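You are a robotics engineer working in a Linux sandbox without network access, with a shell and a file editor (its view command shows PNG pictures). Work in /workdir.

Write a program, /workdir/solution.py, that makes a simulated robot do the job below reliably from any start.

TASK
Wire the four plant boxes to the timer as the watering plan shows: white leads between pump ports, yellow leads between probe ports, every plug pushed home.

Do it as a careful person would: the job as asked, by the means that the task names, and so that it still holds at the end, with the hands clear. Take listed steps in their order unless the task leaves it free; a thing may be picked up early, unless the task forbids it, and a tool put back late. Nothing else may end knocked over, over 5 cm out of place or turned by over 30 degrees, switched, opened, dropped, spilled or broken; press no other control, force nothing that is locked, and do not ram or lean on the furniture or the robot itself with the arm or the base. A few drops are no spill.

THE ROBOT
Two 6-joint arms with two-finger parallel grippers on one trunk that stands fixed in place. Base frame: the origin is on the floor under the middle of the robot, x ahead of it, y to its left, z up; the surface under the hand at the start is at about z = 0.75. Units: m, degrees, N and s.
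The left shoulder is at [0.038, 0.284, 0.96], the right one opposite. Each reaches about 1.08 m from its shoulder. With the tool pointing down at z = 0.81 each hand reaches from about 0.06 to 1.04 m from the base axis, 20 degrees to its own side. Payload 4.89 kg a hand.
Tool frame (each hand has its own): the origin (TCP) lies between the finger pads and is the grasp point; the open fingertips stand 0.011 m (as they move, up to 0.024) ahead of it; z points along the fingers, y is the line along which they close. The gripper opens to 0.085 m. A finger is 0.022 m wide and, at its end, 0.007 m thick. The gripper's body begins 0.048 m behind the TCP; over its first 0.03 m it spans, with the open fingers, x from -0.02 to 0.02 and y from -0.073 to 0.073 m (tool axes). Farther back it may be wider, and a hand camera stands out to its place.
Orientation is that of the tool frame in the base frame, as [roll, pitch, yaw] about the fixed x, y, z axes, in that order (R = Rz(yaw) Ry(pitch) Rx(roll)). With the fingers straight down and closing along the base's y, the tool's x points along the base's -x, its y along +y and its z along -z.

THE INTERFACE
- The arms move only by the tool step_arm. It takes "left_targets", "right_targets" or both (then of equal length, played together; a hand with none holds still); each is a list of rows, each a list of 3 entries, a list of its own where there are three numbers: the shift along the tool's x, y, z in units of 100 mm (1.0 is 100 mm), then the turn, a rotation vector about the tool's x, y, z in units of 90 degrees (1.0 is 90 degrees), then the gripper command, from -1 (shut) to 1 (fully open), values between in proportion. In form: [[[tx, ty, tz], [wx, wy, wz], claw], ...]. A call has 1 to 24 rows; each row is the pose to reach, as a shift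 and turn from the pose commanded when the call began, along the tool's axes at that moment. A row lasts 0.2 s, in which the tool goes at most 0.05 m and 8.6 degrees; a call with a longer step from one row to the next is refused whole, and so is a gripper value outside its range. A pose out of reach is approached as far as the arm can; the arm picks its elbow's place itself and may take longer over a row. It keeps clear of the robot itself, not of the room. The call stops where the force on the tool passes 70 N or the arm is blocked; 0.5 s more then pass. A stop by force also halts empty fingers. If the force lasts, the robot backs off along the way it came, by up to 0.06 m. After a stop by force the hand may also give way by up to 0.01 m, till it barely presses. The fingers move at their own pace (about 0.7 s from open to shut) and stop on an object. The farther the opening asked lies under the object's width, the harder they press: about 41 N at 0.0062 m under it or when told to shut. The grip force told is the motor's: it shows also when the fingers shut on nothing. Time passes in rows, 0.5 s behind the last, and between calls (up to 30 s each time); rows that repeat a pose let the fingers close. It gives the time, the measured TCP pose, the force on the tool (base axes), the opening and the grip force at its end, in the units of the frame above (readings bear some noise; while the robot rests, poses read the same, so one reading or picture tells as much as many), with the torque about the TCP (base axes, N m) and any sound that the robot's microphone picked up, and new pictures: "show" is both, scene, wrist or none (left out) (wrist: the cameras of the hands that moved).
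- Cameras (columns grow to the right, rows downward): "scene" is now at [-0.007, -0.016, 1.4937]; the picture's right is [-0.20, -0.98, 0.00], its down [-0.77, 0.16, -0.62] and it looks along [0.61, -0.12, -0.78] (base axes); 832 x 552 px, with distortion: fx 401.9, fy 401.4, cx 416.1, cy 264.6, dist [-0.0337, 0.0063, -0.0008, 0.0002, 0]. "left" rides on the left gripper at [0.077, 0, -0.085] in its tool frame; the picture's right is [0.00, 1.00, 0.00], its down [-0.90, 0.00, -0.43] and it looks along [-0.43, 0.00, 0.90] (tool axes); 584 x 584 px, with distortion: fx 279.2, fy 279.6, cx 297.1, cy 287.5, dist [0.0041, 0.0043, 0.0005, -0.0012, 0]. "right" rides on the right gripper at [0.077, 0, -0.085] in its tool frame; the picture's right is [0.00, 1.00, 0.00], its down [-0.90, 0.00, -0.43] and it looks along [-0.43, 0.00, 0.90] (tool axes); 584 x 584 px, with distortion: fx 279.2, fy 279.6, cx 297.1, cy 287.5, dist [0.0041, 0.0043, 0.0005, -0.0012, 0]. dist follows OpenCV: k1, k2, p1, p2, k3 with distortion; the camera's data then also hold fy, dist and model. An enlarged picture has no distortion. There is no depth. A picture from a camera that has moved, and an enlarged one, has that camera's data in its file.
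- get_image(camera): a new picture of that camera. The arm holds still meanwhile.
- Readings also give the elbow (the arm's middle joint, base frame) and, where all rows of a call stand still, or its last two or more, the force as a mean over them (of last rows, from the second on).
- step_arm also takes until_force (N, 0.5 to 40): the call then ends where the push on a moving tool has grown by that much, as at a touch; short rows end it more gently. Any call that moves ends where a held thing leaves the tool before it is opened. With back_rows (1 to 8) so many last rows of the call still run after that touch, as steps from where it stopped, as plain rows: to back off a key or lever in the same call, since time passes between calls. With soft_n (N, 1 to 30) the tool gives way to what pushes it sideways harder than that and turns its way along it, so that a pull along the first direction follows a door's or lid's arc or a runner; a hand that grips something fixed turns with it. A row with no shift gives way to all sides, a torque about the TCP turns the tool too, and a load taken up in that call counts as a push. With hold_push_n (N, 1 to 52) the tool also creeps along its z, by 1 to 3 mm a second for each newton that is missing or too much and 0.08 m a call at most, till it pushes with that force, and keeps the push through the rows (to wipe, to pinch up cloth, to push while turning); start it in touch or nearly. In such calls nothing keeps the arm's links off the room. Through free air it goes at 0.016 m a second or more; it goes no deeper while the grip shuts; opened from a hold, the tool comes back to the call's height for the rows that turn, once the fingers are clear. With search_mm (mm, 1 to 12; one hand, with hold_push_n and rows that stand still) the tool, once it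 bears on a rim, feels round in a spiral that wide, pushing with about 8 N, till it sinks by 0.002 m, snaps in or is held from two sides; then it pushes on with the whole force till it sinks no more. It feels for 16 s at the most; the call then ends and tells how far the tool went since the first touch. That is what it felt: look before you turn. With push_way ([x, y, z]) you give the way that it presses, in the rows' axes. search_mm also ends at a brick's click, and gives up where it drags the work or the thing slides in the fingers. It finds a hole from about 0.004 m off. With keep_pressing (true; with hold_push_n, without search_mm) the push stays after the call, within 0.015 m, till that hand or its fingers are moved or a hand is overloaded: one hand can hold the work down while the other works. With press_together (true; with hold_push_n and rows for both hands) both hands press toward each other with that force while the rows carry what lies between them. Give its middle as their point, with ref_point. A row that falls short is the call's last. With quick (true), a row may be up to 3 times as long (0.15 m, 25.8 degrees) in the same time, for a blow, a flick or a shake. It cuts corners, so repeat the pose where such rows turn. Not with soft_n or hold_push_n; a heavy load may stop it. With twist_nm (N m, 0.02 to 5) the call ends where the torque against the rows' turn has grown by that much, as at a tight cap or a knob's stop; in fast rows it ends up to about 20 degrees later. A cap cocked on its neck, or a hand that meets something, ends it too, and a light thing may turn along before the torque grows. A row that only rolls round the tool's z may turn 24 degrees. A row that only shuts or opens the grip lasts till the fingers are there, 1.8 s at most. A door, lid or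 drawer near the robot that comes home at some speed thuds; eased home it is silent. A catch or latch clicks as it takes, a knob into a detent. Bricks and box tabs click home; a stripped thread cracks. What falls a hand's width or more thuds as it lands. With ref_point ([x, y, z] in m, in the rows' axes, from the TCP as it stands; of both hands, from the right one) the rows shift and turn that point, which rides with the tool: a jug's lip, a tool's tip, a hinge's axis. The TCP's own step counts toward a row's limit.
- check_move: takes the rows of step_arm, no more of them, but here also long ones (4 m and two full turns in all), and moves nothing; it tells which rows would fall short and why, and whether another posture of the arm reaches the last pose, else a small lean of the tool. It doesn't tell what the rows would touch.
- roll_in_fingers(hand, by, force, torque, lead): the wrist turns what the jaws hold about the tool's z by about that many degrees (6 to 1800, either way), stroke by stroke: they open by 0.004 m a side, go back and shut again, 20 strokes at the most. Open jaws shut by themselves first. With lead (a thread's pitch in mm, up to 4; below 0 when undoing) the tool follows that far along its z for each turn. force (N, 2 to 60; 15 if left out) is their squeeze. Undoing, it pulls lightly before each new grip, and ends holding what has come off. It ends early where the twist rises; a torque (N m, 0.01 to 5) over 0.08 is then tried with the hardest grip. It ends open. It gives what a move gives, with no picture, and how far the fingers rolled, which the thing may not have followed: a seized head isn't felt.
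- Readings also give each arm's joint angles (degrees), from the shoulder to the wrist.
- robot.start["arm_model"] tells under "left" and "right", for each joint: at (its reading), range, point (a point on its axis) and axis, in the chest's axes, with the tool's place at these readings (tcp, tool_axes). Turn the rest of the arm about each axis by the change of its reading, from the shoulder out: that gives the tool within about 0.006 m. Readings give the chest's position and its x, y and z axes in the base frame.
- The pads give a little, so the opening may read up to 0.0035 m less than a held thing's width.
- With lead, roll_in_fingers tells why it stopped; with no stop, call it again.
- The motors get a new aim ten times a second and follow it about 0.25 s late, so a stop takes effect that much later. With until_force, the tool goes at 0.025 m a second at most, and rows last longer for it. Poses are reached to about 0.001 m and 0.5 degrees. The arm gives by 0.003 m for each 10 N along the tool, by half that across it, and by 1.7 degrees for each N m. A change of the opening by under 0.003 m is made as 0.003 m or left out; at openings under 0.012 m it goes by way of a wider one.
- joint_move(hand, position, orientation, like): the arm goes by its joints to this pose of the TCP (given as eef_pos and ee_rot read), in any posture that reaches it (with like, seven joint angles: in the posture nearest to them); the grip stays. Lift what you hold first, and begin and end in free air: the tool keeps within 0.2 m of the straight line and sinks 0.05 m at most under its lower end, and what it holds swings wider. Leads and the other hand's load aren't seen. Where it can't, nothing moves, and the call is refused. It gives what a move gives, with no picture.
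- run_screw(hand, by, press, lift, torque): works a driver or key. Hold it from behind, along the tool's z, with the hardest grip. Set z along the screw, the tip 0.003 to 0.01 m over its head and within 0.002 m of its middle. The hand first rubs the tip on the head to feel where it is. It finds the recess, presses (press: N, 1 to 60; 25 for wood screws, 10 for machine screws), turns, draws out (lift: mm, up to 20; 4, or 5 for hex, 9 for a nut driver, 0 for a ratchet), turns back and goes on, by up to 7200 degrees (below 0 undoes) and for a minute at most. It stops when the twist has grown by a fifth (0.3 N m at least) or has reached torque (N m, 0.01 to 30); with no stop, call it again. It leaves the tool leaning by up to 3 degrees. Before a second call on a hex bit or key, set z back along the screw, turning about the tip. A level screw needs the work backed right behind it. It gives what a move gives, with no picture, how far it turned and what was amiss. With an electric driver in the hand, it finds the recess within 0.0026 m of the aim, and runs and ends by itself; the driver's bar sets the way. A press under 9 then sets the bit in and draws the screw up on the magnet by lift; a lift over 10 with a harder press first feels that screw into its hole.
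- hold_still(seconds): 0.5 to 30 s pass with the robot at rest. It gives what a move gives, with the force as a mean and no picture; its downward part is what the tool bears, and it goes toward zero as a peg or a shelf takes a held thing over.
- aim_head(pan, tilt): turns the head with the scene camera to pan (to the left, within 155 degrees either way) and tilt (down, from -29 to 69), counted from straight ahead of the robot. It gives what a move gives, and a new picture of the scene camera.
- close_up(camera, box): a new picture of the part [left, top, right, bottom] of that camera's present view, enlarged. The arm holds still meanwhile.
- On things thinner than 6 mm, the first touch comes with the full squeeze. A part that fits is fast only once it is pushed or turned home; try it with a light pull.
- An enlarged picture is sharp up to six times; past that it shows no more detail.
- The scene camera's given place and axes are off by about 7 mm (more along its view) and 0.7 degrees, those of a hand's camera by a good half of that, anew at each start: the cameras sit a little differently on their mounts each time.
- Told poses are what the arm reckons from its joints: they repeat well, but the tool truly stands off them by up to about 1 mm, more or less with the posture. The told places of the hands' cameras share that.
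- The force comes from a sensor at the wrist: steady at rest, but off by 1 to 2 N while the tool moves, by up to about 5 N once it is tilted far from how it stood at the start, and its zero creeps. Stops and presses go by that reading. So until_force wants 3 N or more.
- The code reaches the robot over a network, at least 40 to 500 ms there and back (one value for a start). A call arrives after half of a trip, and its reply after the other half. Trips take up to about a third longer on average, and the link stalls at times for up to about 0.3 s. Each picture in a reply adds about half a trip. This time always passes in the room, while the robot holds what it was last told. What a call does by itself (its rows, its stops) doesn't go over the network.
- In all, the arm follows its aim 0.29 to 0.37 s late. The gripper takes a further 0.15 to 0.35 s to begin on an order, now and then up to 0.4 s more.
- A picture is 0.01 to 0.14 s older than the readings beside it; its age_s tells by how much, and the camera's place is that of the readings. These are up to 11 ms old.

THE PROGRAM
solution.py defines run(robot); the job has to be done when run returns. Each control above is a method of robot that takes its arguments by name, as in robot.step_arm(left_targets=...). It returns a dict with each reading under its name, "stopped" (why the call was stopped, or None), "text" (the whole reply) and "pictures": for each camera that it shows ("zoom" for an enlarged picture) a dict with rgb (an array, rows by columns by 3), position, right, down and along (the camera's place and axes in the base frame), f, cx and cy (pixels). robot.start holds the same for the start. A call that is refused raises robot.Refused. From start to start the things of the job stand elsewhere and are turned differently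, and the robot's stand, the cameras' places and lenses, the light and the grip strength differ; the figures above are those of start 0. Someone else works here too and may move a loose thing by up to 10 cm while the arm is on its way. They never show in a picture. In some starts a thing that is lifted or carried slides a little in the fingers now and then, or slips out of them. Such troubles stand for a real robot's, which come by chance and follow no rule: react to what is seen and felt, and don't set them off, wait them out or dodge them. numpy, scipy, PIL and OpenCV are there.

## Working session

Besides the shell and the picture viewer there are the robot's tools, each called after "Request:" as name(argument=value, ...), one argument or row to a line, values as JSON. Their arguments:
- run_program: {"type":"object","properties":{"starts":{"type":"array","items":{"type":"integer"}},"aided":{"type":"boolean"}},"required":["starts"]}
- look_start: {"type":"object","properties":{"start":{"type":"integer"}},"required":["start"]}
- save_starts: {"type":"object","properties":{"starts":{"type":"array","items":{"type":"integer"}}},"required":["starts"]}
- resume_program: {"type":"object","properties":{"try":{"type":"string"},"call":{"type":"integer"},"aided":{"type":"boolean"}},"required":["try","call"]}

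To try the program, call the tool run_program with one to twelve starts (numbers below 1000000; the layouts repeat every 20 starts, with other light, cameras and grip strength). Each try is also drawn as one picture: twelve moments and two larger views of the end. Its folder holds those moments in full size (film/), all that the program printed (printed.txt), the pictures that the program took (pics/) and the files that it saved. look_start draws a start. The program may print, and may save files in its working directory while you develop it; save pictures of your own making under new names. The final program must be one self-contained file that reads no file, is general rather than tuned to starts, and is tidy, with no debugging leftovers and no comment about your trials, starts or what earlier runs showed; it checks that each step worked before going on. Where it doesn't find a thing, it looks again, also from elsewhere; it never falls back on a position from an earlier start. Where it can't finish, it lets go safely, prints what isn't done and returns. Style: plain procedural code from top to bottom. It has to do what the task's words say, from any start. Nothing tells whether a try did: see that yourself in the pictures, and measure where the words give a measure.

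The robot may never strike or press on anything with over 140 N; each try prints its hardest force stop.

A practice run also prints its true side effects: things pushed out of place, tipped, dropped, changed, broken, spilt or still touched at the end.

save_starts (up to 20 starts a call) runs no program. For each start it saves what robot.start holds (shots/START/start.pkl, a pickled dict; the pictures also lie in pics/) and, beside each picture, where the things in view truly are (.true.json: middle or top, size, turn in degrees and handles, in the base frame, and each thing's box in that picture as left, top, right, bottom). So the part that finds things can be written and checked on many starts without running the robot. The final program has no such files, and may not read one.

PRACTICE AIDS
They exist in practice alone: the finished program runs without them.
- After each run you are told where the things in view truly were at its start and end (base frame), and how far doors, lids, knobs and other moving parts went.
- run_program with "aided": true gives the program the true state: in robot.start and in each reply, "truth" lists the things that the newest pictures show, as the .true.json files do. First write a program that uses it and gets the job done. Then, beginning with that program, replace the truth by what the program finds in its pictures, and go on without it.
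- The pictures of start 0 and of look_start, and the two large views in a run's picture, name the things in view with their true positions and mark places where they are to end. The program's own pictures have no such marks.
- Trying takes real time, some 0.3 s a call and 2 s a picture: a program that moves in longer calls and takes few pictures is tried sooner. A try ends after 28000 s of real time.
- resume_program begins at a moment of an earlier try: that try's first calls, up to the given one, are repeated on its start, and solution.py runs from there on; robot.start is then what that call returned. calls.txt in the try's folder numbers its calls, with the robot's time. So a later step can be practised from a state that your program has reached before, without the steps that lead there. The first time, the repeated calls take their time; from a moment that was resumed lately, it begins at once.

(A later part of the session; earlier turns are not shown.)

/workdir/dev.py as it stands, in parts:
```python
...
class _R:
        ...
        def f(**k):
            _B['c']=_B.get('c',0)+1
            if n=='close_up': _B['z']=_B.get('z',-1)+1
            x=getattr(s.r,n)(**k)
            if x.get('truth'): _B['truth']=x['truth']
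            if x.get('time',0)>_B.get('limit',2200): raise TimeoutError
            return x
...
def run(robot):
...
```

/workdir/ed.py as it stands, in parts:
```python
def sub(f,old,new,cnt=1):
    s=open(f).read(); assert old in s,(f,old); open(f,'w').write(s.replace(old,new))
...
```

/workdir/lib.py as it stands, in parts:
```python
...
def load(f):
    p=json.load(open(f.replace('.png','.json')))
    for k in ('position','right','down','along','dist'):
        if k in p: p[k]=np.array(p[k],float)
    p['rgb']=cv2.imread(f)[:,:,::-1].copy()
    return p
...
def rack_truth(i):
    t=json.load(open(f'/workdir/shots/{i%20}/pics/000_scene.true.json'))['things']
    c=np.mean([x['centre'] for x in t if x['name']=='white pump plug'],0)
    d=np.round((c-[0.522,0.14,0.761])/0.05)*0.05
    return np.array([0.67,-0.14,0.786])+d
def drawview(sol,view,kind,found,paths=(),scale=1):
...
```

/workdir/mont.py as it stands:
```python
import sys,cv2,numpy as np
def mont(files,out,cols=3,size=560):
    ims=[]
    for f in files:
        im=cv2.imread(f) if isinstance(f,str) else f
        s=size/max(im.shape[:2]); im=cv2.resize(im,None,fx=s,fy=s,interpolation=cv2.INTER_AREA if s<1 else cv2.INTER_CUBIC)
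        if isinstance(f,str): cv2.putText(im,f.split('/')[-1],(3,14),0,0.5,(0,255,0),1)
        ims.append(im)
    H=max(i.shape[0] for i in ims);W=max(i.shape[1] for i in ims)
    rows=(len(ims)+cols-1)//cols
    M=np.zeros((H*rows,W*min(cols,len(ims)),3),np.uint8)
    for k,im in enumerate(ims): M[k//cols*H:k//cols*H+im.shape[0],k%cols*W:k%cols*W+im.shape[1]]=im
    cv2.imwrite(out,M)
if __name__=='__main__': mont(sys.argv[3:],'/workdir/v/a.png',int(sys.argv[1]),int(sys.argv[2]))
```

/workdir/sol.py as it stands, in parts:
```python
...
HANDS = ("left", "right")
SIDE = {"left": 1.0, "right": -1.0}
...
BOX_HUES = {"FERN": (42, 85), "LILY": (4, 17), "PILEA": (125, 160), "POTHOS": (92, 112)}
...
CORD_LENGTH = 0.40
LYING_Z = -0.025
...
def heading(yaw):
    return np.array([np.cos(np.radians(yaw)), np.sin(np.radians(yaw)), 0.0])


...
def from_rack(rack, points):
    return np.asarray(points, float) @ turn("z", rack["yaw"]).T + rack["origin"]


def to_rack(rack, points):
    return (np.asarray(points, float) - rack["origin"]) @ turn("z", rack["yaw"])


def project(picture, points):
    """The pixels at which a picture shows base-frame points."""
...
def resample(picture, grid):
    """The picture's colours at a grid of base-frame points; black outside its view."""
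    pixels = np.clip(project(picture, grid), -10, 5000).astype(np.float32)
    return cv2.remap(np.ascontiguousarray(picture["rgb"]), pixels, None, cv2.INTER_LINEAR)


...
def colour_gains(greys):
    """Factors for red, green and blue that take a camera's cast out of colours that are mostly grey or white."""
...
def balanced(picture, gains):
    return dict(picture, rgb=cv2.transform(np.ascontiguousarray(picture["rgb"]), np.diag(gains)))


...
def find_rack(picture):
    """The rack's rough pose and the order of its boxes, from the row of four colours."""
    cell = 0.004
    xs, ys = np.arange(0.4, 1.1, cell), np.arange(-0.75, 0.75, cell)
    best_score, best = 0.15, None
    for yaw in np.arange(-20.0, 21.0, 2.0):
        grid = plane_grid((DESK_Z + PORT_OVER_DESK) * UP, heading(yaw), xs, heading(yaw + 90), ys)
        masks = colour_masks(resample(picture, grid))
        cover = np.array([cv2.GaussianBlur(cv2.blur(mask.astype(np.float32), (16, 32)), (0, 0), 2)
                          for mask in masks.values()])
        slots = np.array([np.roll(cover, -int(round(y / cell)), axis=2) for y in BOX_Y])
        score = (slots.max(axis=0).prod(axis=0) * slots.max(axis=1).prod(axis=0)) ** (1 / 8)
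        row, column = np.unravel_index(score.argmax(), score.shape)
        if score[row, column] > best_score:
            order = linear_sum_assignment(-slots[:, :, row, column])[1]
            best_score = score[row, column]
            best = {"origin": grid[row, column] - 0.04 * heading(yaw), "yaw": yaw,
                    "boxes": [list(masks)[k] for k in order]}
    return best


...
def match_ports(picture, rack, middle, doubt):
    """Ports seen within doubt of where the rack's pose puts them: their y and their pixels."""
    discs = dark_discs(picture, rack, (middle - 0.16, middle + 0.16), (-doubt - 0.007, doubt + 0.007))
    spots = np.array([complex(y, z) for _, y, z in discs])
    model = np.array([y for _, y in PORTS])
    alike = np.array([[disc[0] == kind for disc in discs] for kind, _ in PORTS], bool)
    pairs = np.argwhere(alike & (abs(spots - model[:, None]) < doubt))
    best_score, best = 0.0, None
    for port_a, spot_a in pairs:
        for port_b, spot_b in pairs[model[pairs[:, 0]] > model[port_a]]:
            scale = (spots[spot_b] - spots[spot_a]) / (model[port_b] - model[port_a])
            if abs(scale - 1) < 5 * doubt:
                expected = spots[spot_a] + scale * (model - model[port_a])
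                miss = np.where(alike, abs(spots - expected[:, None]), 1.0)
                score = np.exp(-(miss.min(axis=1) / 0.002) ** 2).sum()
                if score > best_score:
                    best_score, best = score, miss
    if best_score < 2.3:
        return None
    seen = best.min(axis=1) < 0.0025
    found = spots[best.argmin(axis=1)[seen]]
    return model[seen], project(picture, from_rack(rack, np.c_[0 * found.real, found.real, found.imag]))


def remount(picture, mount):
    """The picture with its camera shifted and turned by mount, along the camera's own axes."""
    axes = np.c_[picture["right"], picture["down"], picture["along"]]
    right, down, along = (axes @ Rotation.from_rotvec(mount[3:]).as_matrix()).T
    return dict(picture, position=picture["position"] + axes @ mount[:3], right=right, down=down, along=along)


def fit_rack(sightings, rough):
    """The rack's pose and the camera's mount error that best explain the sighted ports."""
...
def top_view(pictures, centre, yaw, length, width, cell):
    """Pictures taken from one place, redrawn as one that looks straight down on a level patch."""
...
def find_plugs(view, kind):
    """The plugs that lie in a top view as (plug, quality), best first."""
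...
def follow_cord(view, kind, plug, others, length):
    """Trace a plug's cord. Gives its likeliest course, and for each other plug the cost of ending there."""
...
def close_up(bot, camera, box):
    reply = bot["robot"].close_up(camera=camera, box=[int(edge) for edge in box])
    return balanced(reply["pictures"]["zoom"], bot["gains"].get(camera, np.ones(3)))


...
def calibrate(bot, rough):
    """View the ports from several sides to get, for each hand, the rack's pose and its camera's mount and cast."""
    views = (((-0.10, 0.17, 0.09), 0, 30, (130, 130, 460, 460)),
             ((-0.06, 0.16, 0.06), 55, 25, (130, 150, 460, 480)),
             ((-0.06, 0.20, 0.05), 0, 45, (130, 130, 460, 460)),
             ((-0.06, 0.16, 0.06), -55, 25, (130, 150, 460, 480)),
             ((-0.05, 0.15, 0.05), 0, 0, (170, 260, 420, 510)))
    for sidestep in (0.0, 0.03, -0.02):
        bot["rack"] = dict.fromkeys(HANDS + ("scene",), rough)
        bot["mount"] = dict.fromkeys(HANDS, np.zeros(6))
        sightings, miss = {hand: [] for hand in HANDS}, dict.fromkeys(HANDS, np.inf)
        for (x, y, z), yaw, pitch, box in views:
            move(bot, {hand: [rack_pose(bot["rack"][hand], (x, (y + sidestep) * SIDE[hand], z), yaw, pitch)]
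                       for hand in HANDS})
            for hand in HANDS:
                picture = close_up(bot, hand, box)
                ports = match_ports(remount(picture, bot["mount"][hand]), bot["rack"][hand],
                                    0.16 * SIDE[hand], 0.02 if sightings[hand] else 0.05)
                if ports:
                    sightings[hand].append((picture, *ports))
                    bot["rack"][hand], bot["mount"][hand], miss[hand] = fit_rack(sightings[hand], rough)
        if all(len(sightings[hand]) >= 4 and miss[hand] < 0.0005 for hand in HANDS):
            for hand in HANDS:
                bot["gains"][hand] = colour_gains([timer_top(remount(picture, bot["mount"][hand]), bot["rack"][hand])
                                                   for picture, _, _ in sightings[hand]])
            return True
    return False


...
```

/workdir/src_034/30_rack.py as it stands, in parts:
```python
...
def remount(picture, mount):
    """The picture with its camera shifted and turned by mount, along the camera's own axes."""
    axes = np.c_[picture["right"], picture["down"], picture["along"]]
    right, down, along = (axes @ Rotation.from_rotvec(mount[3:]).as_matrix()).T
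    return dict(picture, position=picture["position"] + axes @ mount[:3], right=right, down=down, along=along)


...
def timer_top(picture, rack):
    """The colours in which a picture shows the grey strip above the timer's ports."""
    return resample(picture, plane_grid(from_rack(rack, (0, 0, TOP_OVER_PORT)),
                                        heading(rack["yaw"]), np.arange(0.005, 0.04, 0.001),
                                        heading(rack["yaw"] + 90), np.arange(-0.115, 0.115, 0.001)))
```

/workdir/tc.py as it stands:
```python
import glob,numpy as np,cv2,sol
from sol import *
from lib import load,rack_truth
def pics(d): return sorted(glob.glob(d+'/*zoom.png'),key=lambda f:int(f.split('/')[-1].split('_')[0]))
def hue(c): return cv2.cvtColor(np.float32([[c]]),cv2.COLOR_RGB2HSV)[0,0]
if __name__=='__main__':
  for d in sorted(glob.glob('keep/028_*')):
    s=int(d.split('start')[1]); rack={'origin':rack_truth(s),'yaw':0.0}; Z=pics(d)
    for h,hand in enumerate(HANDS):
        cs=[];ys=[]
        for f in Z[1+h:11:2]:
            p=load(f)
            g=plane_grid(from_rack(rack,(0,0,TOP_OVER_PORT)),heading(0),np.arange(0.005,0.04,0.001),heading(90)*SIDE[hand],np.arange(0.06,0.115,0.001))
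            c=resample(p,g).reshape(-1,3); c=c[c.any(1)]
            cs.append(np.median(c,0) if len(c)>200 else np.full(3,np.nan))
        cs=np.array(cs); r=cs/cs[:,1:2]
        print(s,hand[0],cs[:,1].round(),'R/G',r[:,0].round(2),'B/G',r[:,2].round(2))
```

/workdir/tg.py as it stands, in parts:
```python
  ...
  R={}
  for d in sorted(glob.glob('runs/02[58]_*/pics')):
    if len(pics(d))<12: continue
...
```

View /workdir/v/a.png

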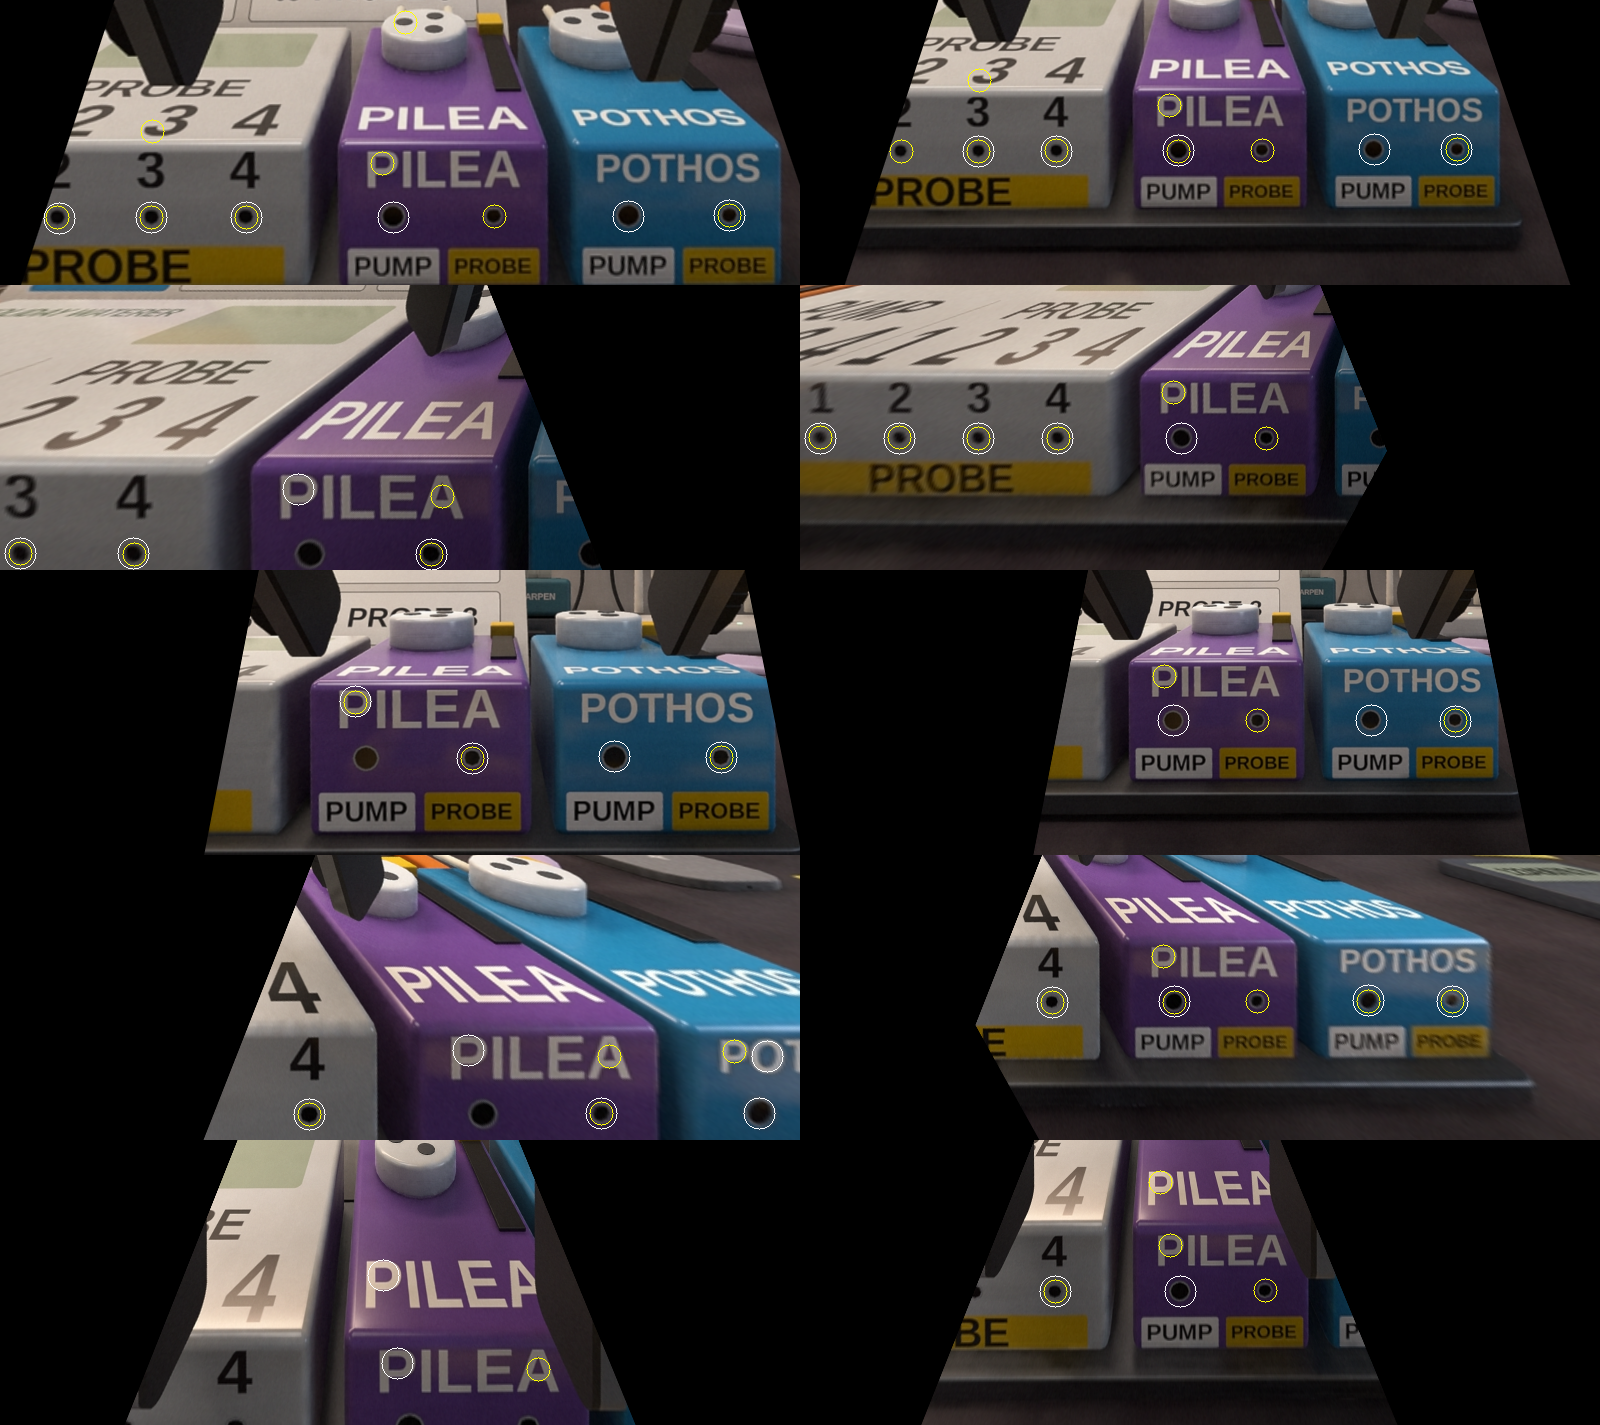

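```bash
cd /workdir && cat > _x.py <<'E'
from ed import *
R='src/30_rack.py'
sub(R,'grid[row, column] - 0.04 * heading(yaw)','grid[row, column] - 0.055 * heading(yaw)')
sub(R,'''    if best_score < 2.3:
        return None
''','''    if best_score < 2.3:
        return [], []
''')
sub(R,'''def remount(''','''def first_ports(picture, rough, middle):
    """As match_ports, where the rack's distance is in doubt too."""
    guesses = [dict(rough, origin=from_rack(rough, (x, 0, 0))) for x in (0.0, -0.02, 0.02, -0.04, 0.04)]
    ys, pixels = max((match_ports(picture, guess, middle, 0.045) for guess in guesses), key=lambda ports: len(ports[0]))
    return (ys, pixels) if len(ys) >= 5 else ([], [])


def remount(''')
sub(S,'''                picture = close_up(bot, hand, box)
                ports = match_ports(remount(picture, bot["mount"][hand]), bot["rack"][hand],
                                    0.16 * SIDE[hand], 0.02 if sightings[hand] else 0.05)
                if ports:
                    sightings[hand].append((picture, *ports))
''','''                picture, middle = close_up(bot, hand, box), 0.16 * SIDE[hand]
                if sightings[hand]:
                    ys, pixels = match_ports(remount(picture, bot["mount"][hand]), bot["rack"][hand], middle, 0.02)
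                else:
                    ys, pixels = first_ports(picture, rough, middle)
                if len(ys):
                    sightings[hand].append((picture, ys, pixels))
''')
E
python _x.py; ./build.sh dev.py; awk 'length>120' sol.py
cat > tk.py <<'E'
from tc import *
import sys
def scenes(d): return sorted(glob.glob(d+'/*scene.png'),key=lambda f:int(f.split('/')[-1].split('_')[0]))
def calib_hand(P,rough,hand):
    rack,mount,S,N,miss=rough,np.zeros(6),[],[],9
    for p in P:
        ports=match_ports(remount(p,mount),rack,0.16*SIDE[hand],0.02) if S else first_ports(p,rough,0.16*SIDE[hand])
        N.append(len(ports[0]))
        if N[-1]: S.append((p,*ports)); rack,mount,miss=fit_rack(S,rough)
    return rack,mount,S,N,miss
def replay(d):
    s=int(d.split('start')[1].split('/')[0]); sc=load(scenes(d)[1]); G=colour_gains(sc['rgb']); rough=find_rack(balanced(sc,G)); Z=pics(d)
    out=f"{s} rough {((rough['origin']-rack_truth(s))*1000).round()[:2]} {rough['yaw']} "; rng=np.random.default_rng(s)
    for h,hand in enumerate(HANDS):
        P=[load(f) for f in Z[1+h:11:2]]; rack,mount,S,N,miss=calib_hand(P,rough,hand)
        out+=f" {hand[0]} {''.join(map(str,N))} {miss*1000:.2f} {((from_rack(rack,(0,0.16*SIDE[hand],0))-[0,0.16*SIDE[hand],0]-rack_truth(s))*1000).round(1)}"
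        bad=[]
        for k in range(8):
            e=rng.uniform(-1,1,3)*[0.045,0.025,5]; ys,px=first_ports(P[0],dict(rough,origin=rack_truth(s)+[e[0],e[1],0],yaw=e[2]),0.16*SIDE[hand])
            if not len(ys): bad.append(('none',*(e*[1000,1000,1]).round().tolist()))
            elif abs(project(remount(P[0],mount),from_rack(rack,np.outer(ys,[0,1,0])))-px).max()>8: bad.append(('WRONG',len(ys),*(e*[1000,1000,1]).round().tolist()))
        out+=f" {bad or ''}"
    return out
if __name__=='__main__':
    from multiprocessing import Pool
    for l in Pool(2).imap(replay,sorted(glob.glob('runs/02[58]_*/pics')+glob.glob('runs/034_*/pics'))): print(l,flush=True)
E
timeout 570 python tk.py
```

```text
11 rough [5. 5.] 2.0  l 64563 0.10 [-0.1  0.6 -1.2] [('none', -42.0, -18.0, 4.0), ('none', -39.0, -19.0, 4.0), ('none', 29.0, 2.0, 5.0)] r 76443 0.08 [-0.7 -0.4 -0.1] 
12 rough [ -2. -13.] -2.0  l 75463 0.12 [-0.2 -0.6  0.3]  r 66543 0.12 [-0.  -1.2  0.8] 
13 rough [-1.  6.] 0.0  l 74563 0.10 [-0.6 -0.2 -0.2]  r 76443 0.11 [-0.7  0.6 -0.5] 
32 rough [-7.  8.] 0.0  l 75563 0.12 [-0.3 -0.3 -0.5]  r 76543 0.14 [-0.3  0.   0.3] 
5 rough [-23.   9.] 2.0  l 74563 0.08 [-0.3 -0.2 -0. ]  r 76543 0.12 [-0.3 -0.1  0.4] 
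9 rough [-9.  8.] 0.0  l 74563 0.09 [-0.1 -0.6  0.3]  r 76543 0.12 [-0.  -0.1  0.3] 
100 rough [-1.  2.] 0.0  l 75363 0.18 [-0.3 -0.4  0.7]  r 76453 0.07 [-0.3 -0.7 -0.2] 
84 rough [ 1. 10.] 0.0  l 65563 0.11 [-0.1 -0.3  0.3] [('none', -34.0, -4.0, 3.0)] r 75443 0.08 [-0.4 -0.3 -0.4] 
85 rough [7. 6.] 0.0  l 64563 0.12 [-0.1 -0.3  0.9]  r 76543 0.15 [-0.4  0.5  0.1] 
87 rough [-21.   0.] 0.0  l 75563 0.13 [-0.3 -0.6 -1. ]  r 76443 0.15 [-0.4 -0.9  0.1] 
88 rough [ -1. -12.] 0.0  l 74463 0.14 [-0.6 -0.8  0.3]  r 66543 0.08 [-1.  -0.3 -0.3] 
91 rough [ 6. 15.] -2.0  l 65463 0.08 [-0.5 -0.4 -0.1]  r 76443 0.11 [-1.  -0.  -1.3] 
92 rough [-3.  4.] 0.0  l 64363 0.21 [-0.5 -0.8 -0.5]  r 76533 0.10 [-0.3 -0.7  0.6] [('none', -36.0, 4.0, -4.0)]
94 rough [9. 1.] 2.0  l 73563 0.10 [-0.5  0.4 -0.4]  r 76543 0.06 [-0.5 -0.9 -0.7] 
95 rough [-21.   2.] 0.0  l 74463 0.09 [-0.6 -0.1  0.1]  r 76543 0.12 [-0.7 -1.2 -0.9] 
96 rough [-5. -4.] 0.0  l 74563 0.16 [-0.3 -1.  -0.8]  r 65440 0.13 [-0.3 -0.8  0.7] [('none', -10.0, 14.0, 5.0)]
98 rough [-3. -4.] 0.0  l 73563 0.13 [-0.2 -1.3 -0.8]  r 66433 0.06 [-0.9 -0.5  0.4] 
99 rough [-0. -5.] 2.0  l 75563 0.14 [ 0.4  0.  -0.4]  r 76543 0.08 [-0.5 -0.3 -0.2] 
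101 rough [7. 0.] 0.0  l 70563 0.22 [-0.4  1.5 -0.1]  r 66443 0.18 [-0.4 -0.6  1.2] 
102 rough [-9.  4.] 0.0  l 74563 0.09 [-0.4 -0.4 -0.4]  r 75543 0.10 [-0.8 -0.6 -0.2] 
103 rough [-11.  12.] 0.0  l 74563 0.10 [-0.2  0.5 -0.2]  r 85553 0.09 [-0.3 -0.1  0. ] 
104 rough [13. -6.] 0.0  l 75563 0.11 [-0.3  0.   0.5]  r 66543 0.15 [ 0.5 -0.6  0.9] 
105 rough [-25.  10.] 0.0  l 74563 0.10 [-0.3  0.  -0.1]  r 86543 0.15 [-0.4  0.2 -0.3] 
106 rough [-21.   3.] 2.0  l 74463 0.13 [ 0.6 -0.7  1.2]  r 76543 0.13 [-0.7  0.6 -0.5] 
107 rough [-13.   4.] 0.0  l 75463 0.11 [-0.6 -0.5 -0.9]  r 76443 0.08 [-0.6 -0.8 -0.1] 
108 rough [-9.  4.] 0.0  l 74563 0.12 [-0.5 -1.4 -1.2]  r 76543 0.13 [-0.4 -0.8 -0.3] 
109 rough [ 11. -17.] 2.0  l 75463 0.08 [-0.3 -0.4 -0.5]  r 66543 0.12 [-0.4  0.2  0. ] 
110 rough [-9.  4.] 0.0  l 73363 0.18 [-0.  -1.6  0.1]  r 76543 0.07 [-0.4 -1.   0.4] 
111 rough [11.  6.] 0.0  l 74563 0.13 [-0.5  0.4 -0. ]  r 76543 0.09 [-0.5 -0.5 -0.1] 
112 rough [21.  8.] 0.0  l 64363 0.07 [-0.4  0.1  0.3] [('none', 42.0, 15.0, 5.0)] r 76453 0.11 [-0.  -1.   0.7] 
```

```bash
cd /workdir && cat > ct.py <<'E'
import sys
L=[l.split() for l in open(f'runs/{sys.argv[1]}/calls.txt')]
out=[];t0=0
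for l in L:
    t=float(l[1]); out.append((int(l[0]),'P' if l[3]=='close_up' else 'S' if l[3]=='get_image' else '%.1f'%(t-t0),t)); t0=t
s=''
for k,(n,x,t) in enumerate(out):
    if x=='P' and k+1<len(out) and out[k+1][1]=='P': s+=f'\n[{n} {t:.0f}s] '
    s+=x+' '
print(s)
E
python ct.py 034_start111
```

```text
3.1 S P 3.0 
[5 7s] P P 2.4 
[8 9s] P P 2.6 
[11 12s] P P 2.7 
[14 15s] P P 2.8 
[17 18s] P P 3.2 
[20 22s] P P 4.7 
[23 26s] P P 3.4 P 1.8 P 1.2 2.6 P 2.1 2.7 1.3 24.9 5.5 19.6 5.3 6.0 3.3 3.2 1.5 1.8 1.7 1.7 2.0 1.5 8.7 3.9 
[50 133s] P P 3.7 P 2.0 P 1.1 2.8 P 2.8 1.3 10.6 5.3 10.8 3.5 3.4 1.6 1.7 1.7 1.7 1.1 2.2 8.7 4.3 
[74 204s] P P 2.3 
[77 206s] P P 3.4 P 2.0 P 1.1 2.6 P 2.1 2.4 1.3 23.3 7.0 19.7 5.4 5.5 1.8 1.7 1.1 8.7 1.5 
[99 297s] P P 2.3 
[102 300s] P P 3.4 P 1.8 P 2.1 3.5 P 2.1 2.3 1.3 21.4 1.5 6.1 1.1 29.5 3.4 
[120 380s] P P 2.0 
[123 382s] P P 4.9 P 2.6 P 2.1 2.8 P 2.5 1.3 8.5 5.5 10.6 4.4 3.4 1.5 1.7 1.7 1.7 2.0 1.8 8.7 4.2 
[147 454s] P P 4.5 
[150 459s] P P 4.3 P 1.8 P 1.2 2.5 P 2.1 2.7 1.3 18.0 17.6 20.6 5.3 5.1 1.8 1.7 1.3 8.7 3.7 
[172 559s] P P 3.5 
[175 563s] P P 3.6 P 1.8 P 1.2 2.5 P 2.1 2.4 0.9 19.1 3.4 
[189 600s] P P 4.4 
[192 605s] P P 3.7 P 1.7 P 1.2 2.5 P 2.2 2.4 0.9 19.1 1.2 S 3.3 P 3.6 P 2.9 
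[212 650s] P P 4.3 
[215 655s] P P 2.3 
[218 658s] P P 3.6 5.6 0.9 1.3 7.1 4.7 1.3 19.1 1.2 S 3.3 P 3.2 P 2.9 
[235 712s] P P 3.4 
[238 716s] P P 3.9 P 2.0 P 1.1 2.6 P 2.5 1.3 7.5 5.3 4.2 4.6 3.4 1.5 1.7 1.7 1.7 1.3 1.7 8.7 4.3 
[262 777s] P P 2.2 
[265 780s] P P 4.1 P 1.8 P 1.2 2.5 P 2.6 1.3 9.3 5.5 5.8 1.7 1.7 1.3 8.7 1.8 
[284 829s] P P 2.9 
[287 832s] P P 5.0 P 1.8 P 1.2 2.8 P 2.9 1.3 9.7 5.5 10.3 1.7 1.7 1.4 8.7 3.6 
[306 890s] P P 3.7 P 1.7 P 1.2 3.6 P 2.2 2.3 1.3 9.3 5.5 4.1 1.8 1.7 1.3 8.7 1.4 
[326 941s] P P 3.4 P 1.7 P 1.0 19.7 2.6 
[335 970s] P P 3.4 P 2.0 P 0.9 19.9 2.0 S 3.1 P 3.1 P 2.0 
[350 1006s] P P 1.6 
[353 1008s] P P 3.8 6.3 1.0 5.7 11.8 5.7 1.3 23.3 1.2 S 3.2 P 3.3 P 2.0 
[370 1077s] P P 2.5 
[373 1080s] P P 3.1 5.2 0.9 2.2 1.6 21.4 1.1 S 3.3 P 3.8 P 1.8 
[388 1125s] P P 2.2 
[391 1127s] P P 2.3 4.4 1.4 3.5 3.3 1.5 3.6 1.1 3.6 27.3 20.0 5.5 4.1 1.7 1.7 1.4 8.6 1.5 
[411 1224s] P P 3.5 P 1.8 P 1.4 2.8 P 2.5 1.5 7.9 5.4 5.0 1.7 1.7 1.3 8.7 3.6 
[430 1273s] P P 3.7 P 1.8 P 1.2 2.6 P 2.2 2.3 1.3 13.2 5.3 5.5 1.7 1.7 1.3 8.7 1.4 
[450 1327s] P P 3.5 P 1.8 P 1.1 2.6 P 2.5 1.5 17.8 5.3 4.7 1.7 1.7 1.7 8.8 3.5 
[469 1386s] P P 2.0 
[472 1388s] P P 2.2 P 2.7 P 2.1 2.5 P 2.5 1.4 25.7 20.3 5.5 4.2 1.8 1.7 1.3 8.7 1.5 
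[492 1473s] P P 3.1 P 1.8 P 1.2 2.7 P 2.5 1.3 8.7 5.5 4.7 1.7 1.7 1.3 8.8 3.2 
[511 1521s] P P 3.5 P 1.8 P 1.2 2.6 P 2.6 1.5 9.5 5.3 9.6 1.7 1.7 1.7 8.8 1.5 
[530 1575s] P P 3.2 P 2.0 P 1.2 2.6 P 2.8 1.3 16.1 5.3 6.3 3.1 3.4 1.5 1.7 1.7 1.8 1.1 1.5 8.7 4.9 P 1.9 P 3.3 P 1.9 P 3.3 
```

View /workdir/runs/034_start111/film.png

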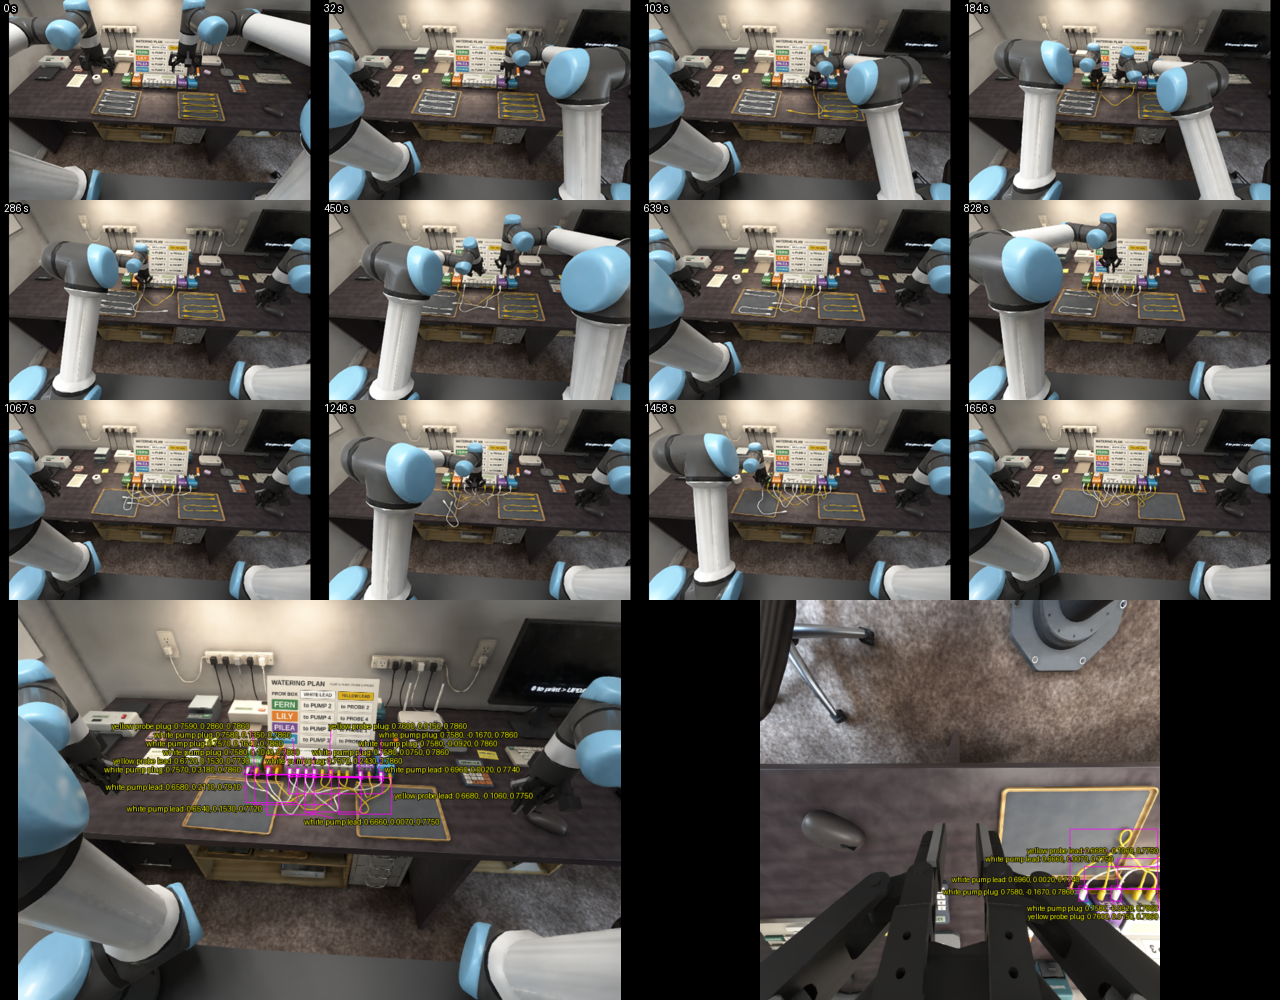

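```bash
cd /workdir && sed -i 's/grid\[row, column\] - 0.055/grid[row, column] - 0.052/' src/30_rack.py && ./build.sh dev.py && cat > ovs.py <<'E'
# ovs.py run c1 c2 ... : rectified overviews
from tk import *
from mont import mont
import pickle,os
def setup(run):
    R='runs/'+run; d=R+'/pics'; s=int(run.split('start')[1]); Z=pics(d)
    C=[int(l.split()[0]) for l in open(R+'/calls.txt') if 'close_up' in l]; f=f'keep/cal_{run}.pkl'
    if not os.path.exists(f):
        cal={}
        for h,hand in enumerate(HANDS):
            rack,mount,S,N,miss=calib_hand([load(x) for x in Z[1+h:11:2]],{'origin':rack_truth(s),'yaw':0.0,'boxes':list(BOX_HUES)},hand)
            cal[hand]=(rack,mount,colour_gains([timer_top(remount(p,mount),rack) for p,_,_ in S]))
        pickle.dump(cal,open(f,'wb'))
    return dict(zip(C,Z)),pickle.load(open(f,'rb'))
def ov(ZC,cal,c):
    ps=[load(ZC[c]),load(ZC[c+1])]; hand='left' if ps[0]['position'][1]>0 else 'right'; rack,mount,g=cal[hand]
    y=to_rack(rack,ps[0]['position'])[1]; ps=[remount(balanced(p,g),mount) for p in ps]
    v=sol.top_view(ps,from_rack(rack,(-0.17,y,LYING_Z)),rack['yaw'],0.33,0.62,0.001)
    v['rgb']=np.maximum(*[resample(p,v['grid']) for p in ps]); v['y']=y; v['ps']=ps
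    return v
if __name__=='__main__':
    ZC,cal=setup(sys.argv[1]); ims=[]
    for c in map(int,sys.argv[2:]):
        v=ov(ZC,cal,c); im=v['rgb'][:,:,::-1].copy(); cv2.putText(im,f"c{c} y={v['y']:.2f}",(3,14),0,0.5,(0,255,0),1); ims.append(im)
    mont(ims,'v/a.png',2,860)
E
python ovs.py 034_start111 74 77 99 102 120 123
```

```text
(no output)
```

View /workdir/v/a.png

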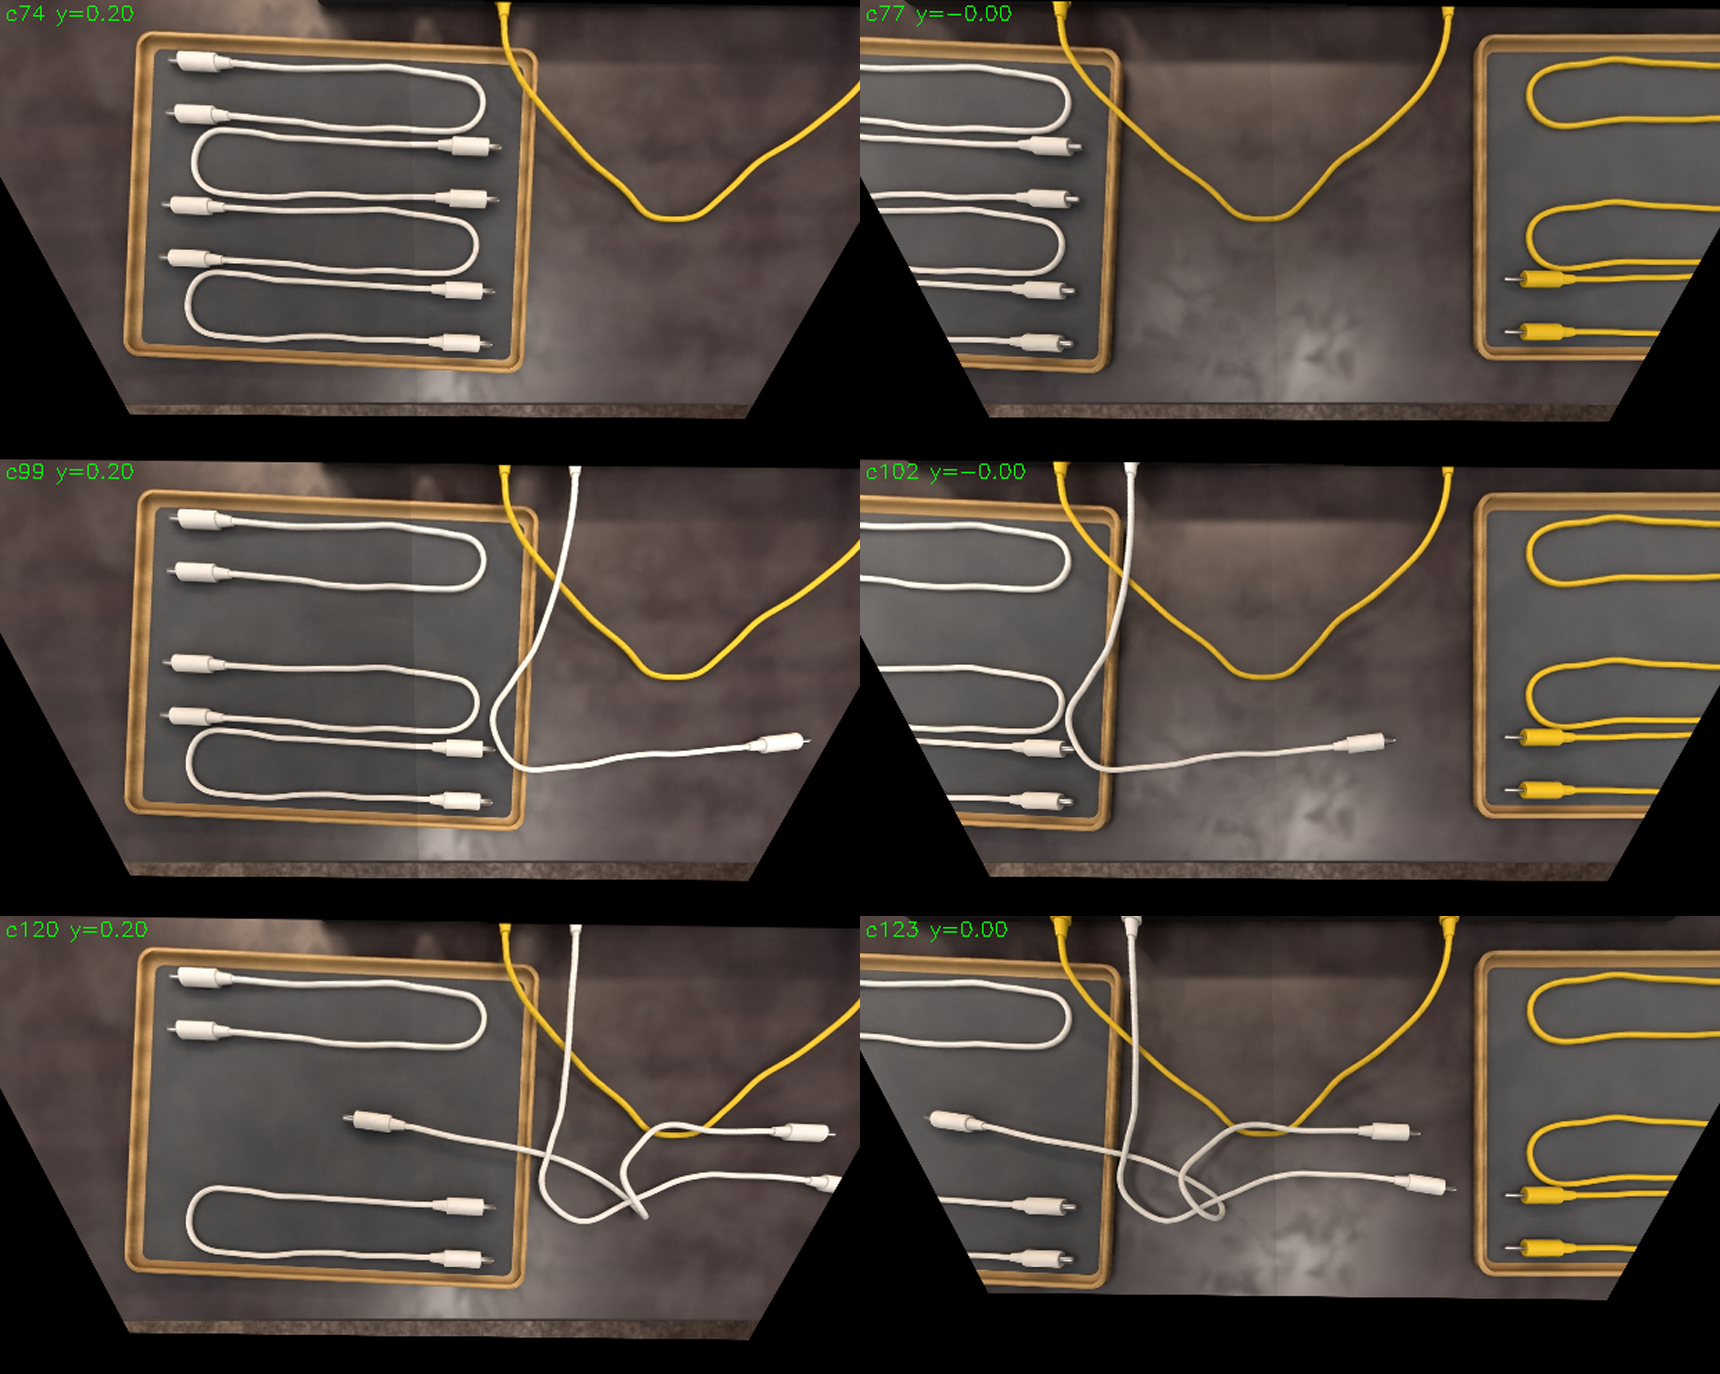

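```bash
cd /workdir && cat > _x.py <<'E'
from ovs import *
from lib import drawview
ZC,cal=setup('034_start111'); ims=[]; rack=cal['left'][0]
np.set_printoptions(precision=1,suppress=True,linewidth=200)
for c in (74,99,120,123):
    v=ov(ZC,cal,c); F=[(p,q) for p,q in find_plugs(v,'pump')]; P=[p for p,_ in F]
    print(c,[(k,*(to_rack(rack,p[:3])[:2]*1000).round().astype(int).tolist(),round(float(q),2)) for k,(p,q) in enumerate(F)])
    T=[follow_cord(v,'pump',p,P,CORD_LENGTH+0.04) for p in P]
    print(np.array([t[1] for t in T]))
    ims.append(drawview(sol,v,'pump',F,[t[0] for t in T]))
mont(ims,'v/a.png',2,860)
E
python _x.py
```

```text
74 [(0, -252, 178, 0.95), (1, -213, 176, 0.93), (2, -110, 172, 0.9), (3, -148, 173, 0.9), (4, -152, 373, 0.88), (5, -190, 375, 0.87), (6, -48, 368, 0.85), (7, -87, 370, 0.82)]
[[inf 2.8 inf inf inf inf inf inf]
 [2.9 inf inf inf inf inf inf inf]
 [inf inf inf 3.5 inf inf inf inf]
 [inf inf 3.  inf inf inf inf inf]
 [inf inf inf inf inf 2.6 inf inf]
 [inf inf inf inf 2.7 inf inf inf]
 [inf inf inf inf inf inf inf 3.3]
 [inf inf inf inf inf inf 3.4 inf]]
99 [(0, -252, 178, 0.94), (1, -213, 177, 0.92), (2, -210, -51, 0.91), (3, -191, 375, 0.87), (4, -153, 373, 0.86), (5, -48, 368, 0.85), (6, -87, 370, 0.81)]
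[[inf 2.9 inf inf inf inf inf]
 [3.  inf inf inf inf inf inf]
 [inf inf inf 7.1 6.4 inf inf]
 [inf inf 7.1 inf 2.5 inf inf]
 [inf inf 6.2 2.3 inf inf inf]
 [inf inf inf inf inf inf 3.3]
 [inf inf inf inf inf 3.6 inf]]
120 [(0, -252, 179, 0.92), (1, -160, -68, 0.9), (2, -214, 177, 0.87), (3, -152, 243, 0.87), (4, -48, 368, 0.83), (5, -86, 370, 0.8)]
[[inf inf 2.6 inf inf inf]
 [inf inf inf inf inf inf]
 [2.8 inf inf inf inf inf]
 [inf inf inf inf inf inf]
 [inf inf inf inf inf 3.2]
 [inf inf inf inf 3.5 inf]]
123 [(0, -160, -72, 0.92), (1, -198, -98, 0.9), (2, -153, 244, 0.81), (3, -252, 179, 0.79), (4, -214, 178, 0.79)]
[[ inf  inf  inf  inf  inf]
 [ inf  inf 12.9  inf  inf]
 [ inf 12.9  inf  inf  inf]
 [ inf  inf  inf  inf 54.9]
 [27.   inf  inf  inf  inf]]
```

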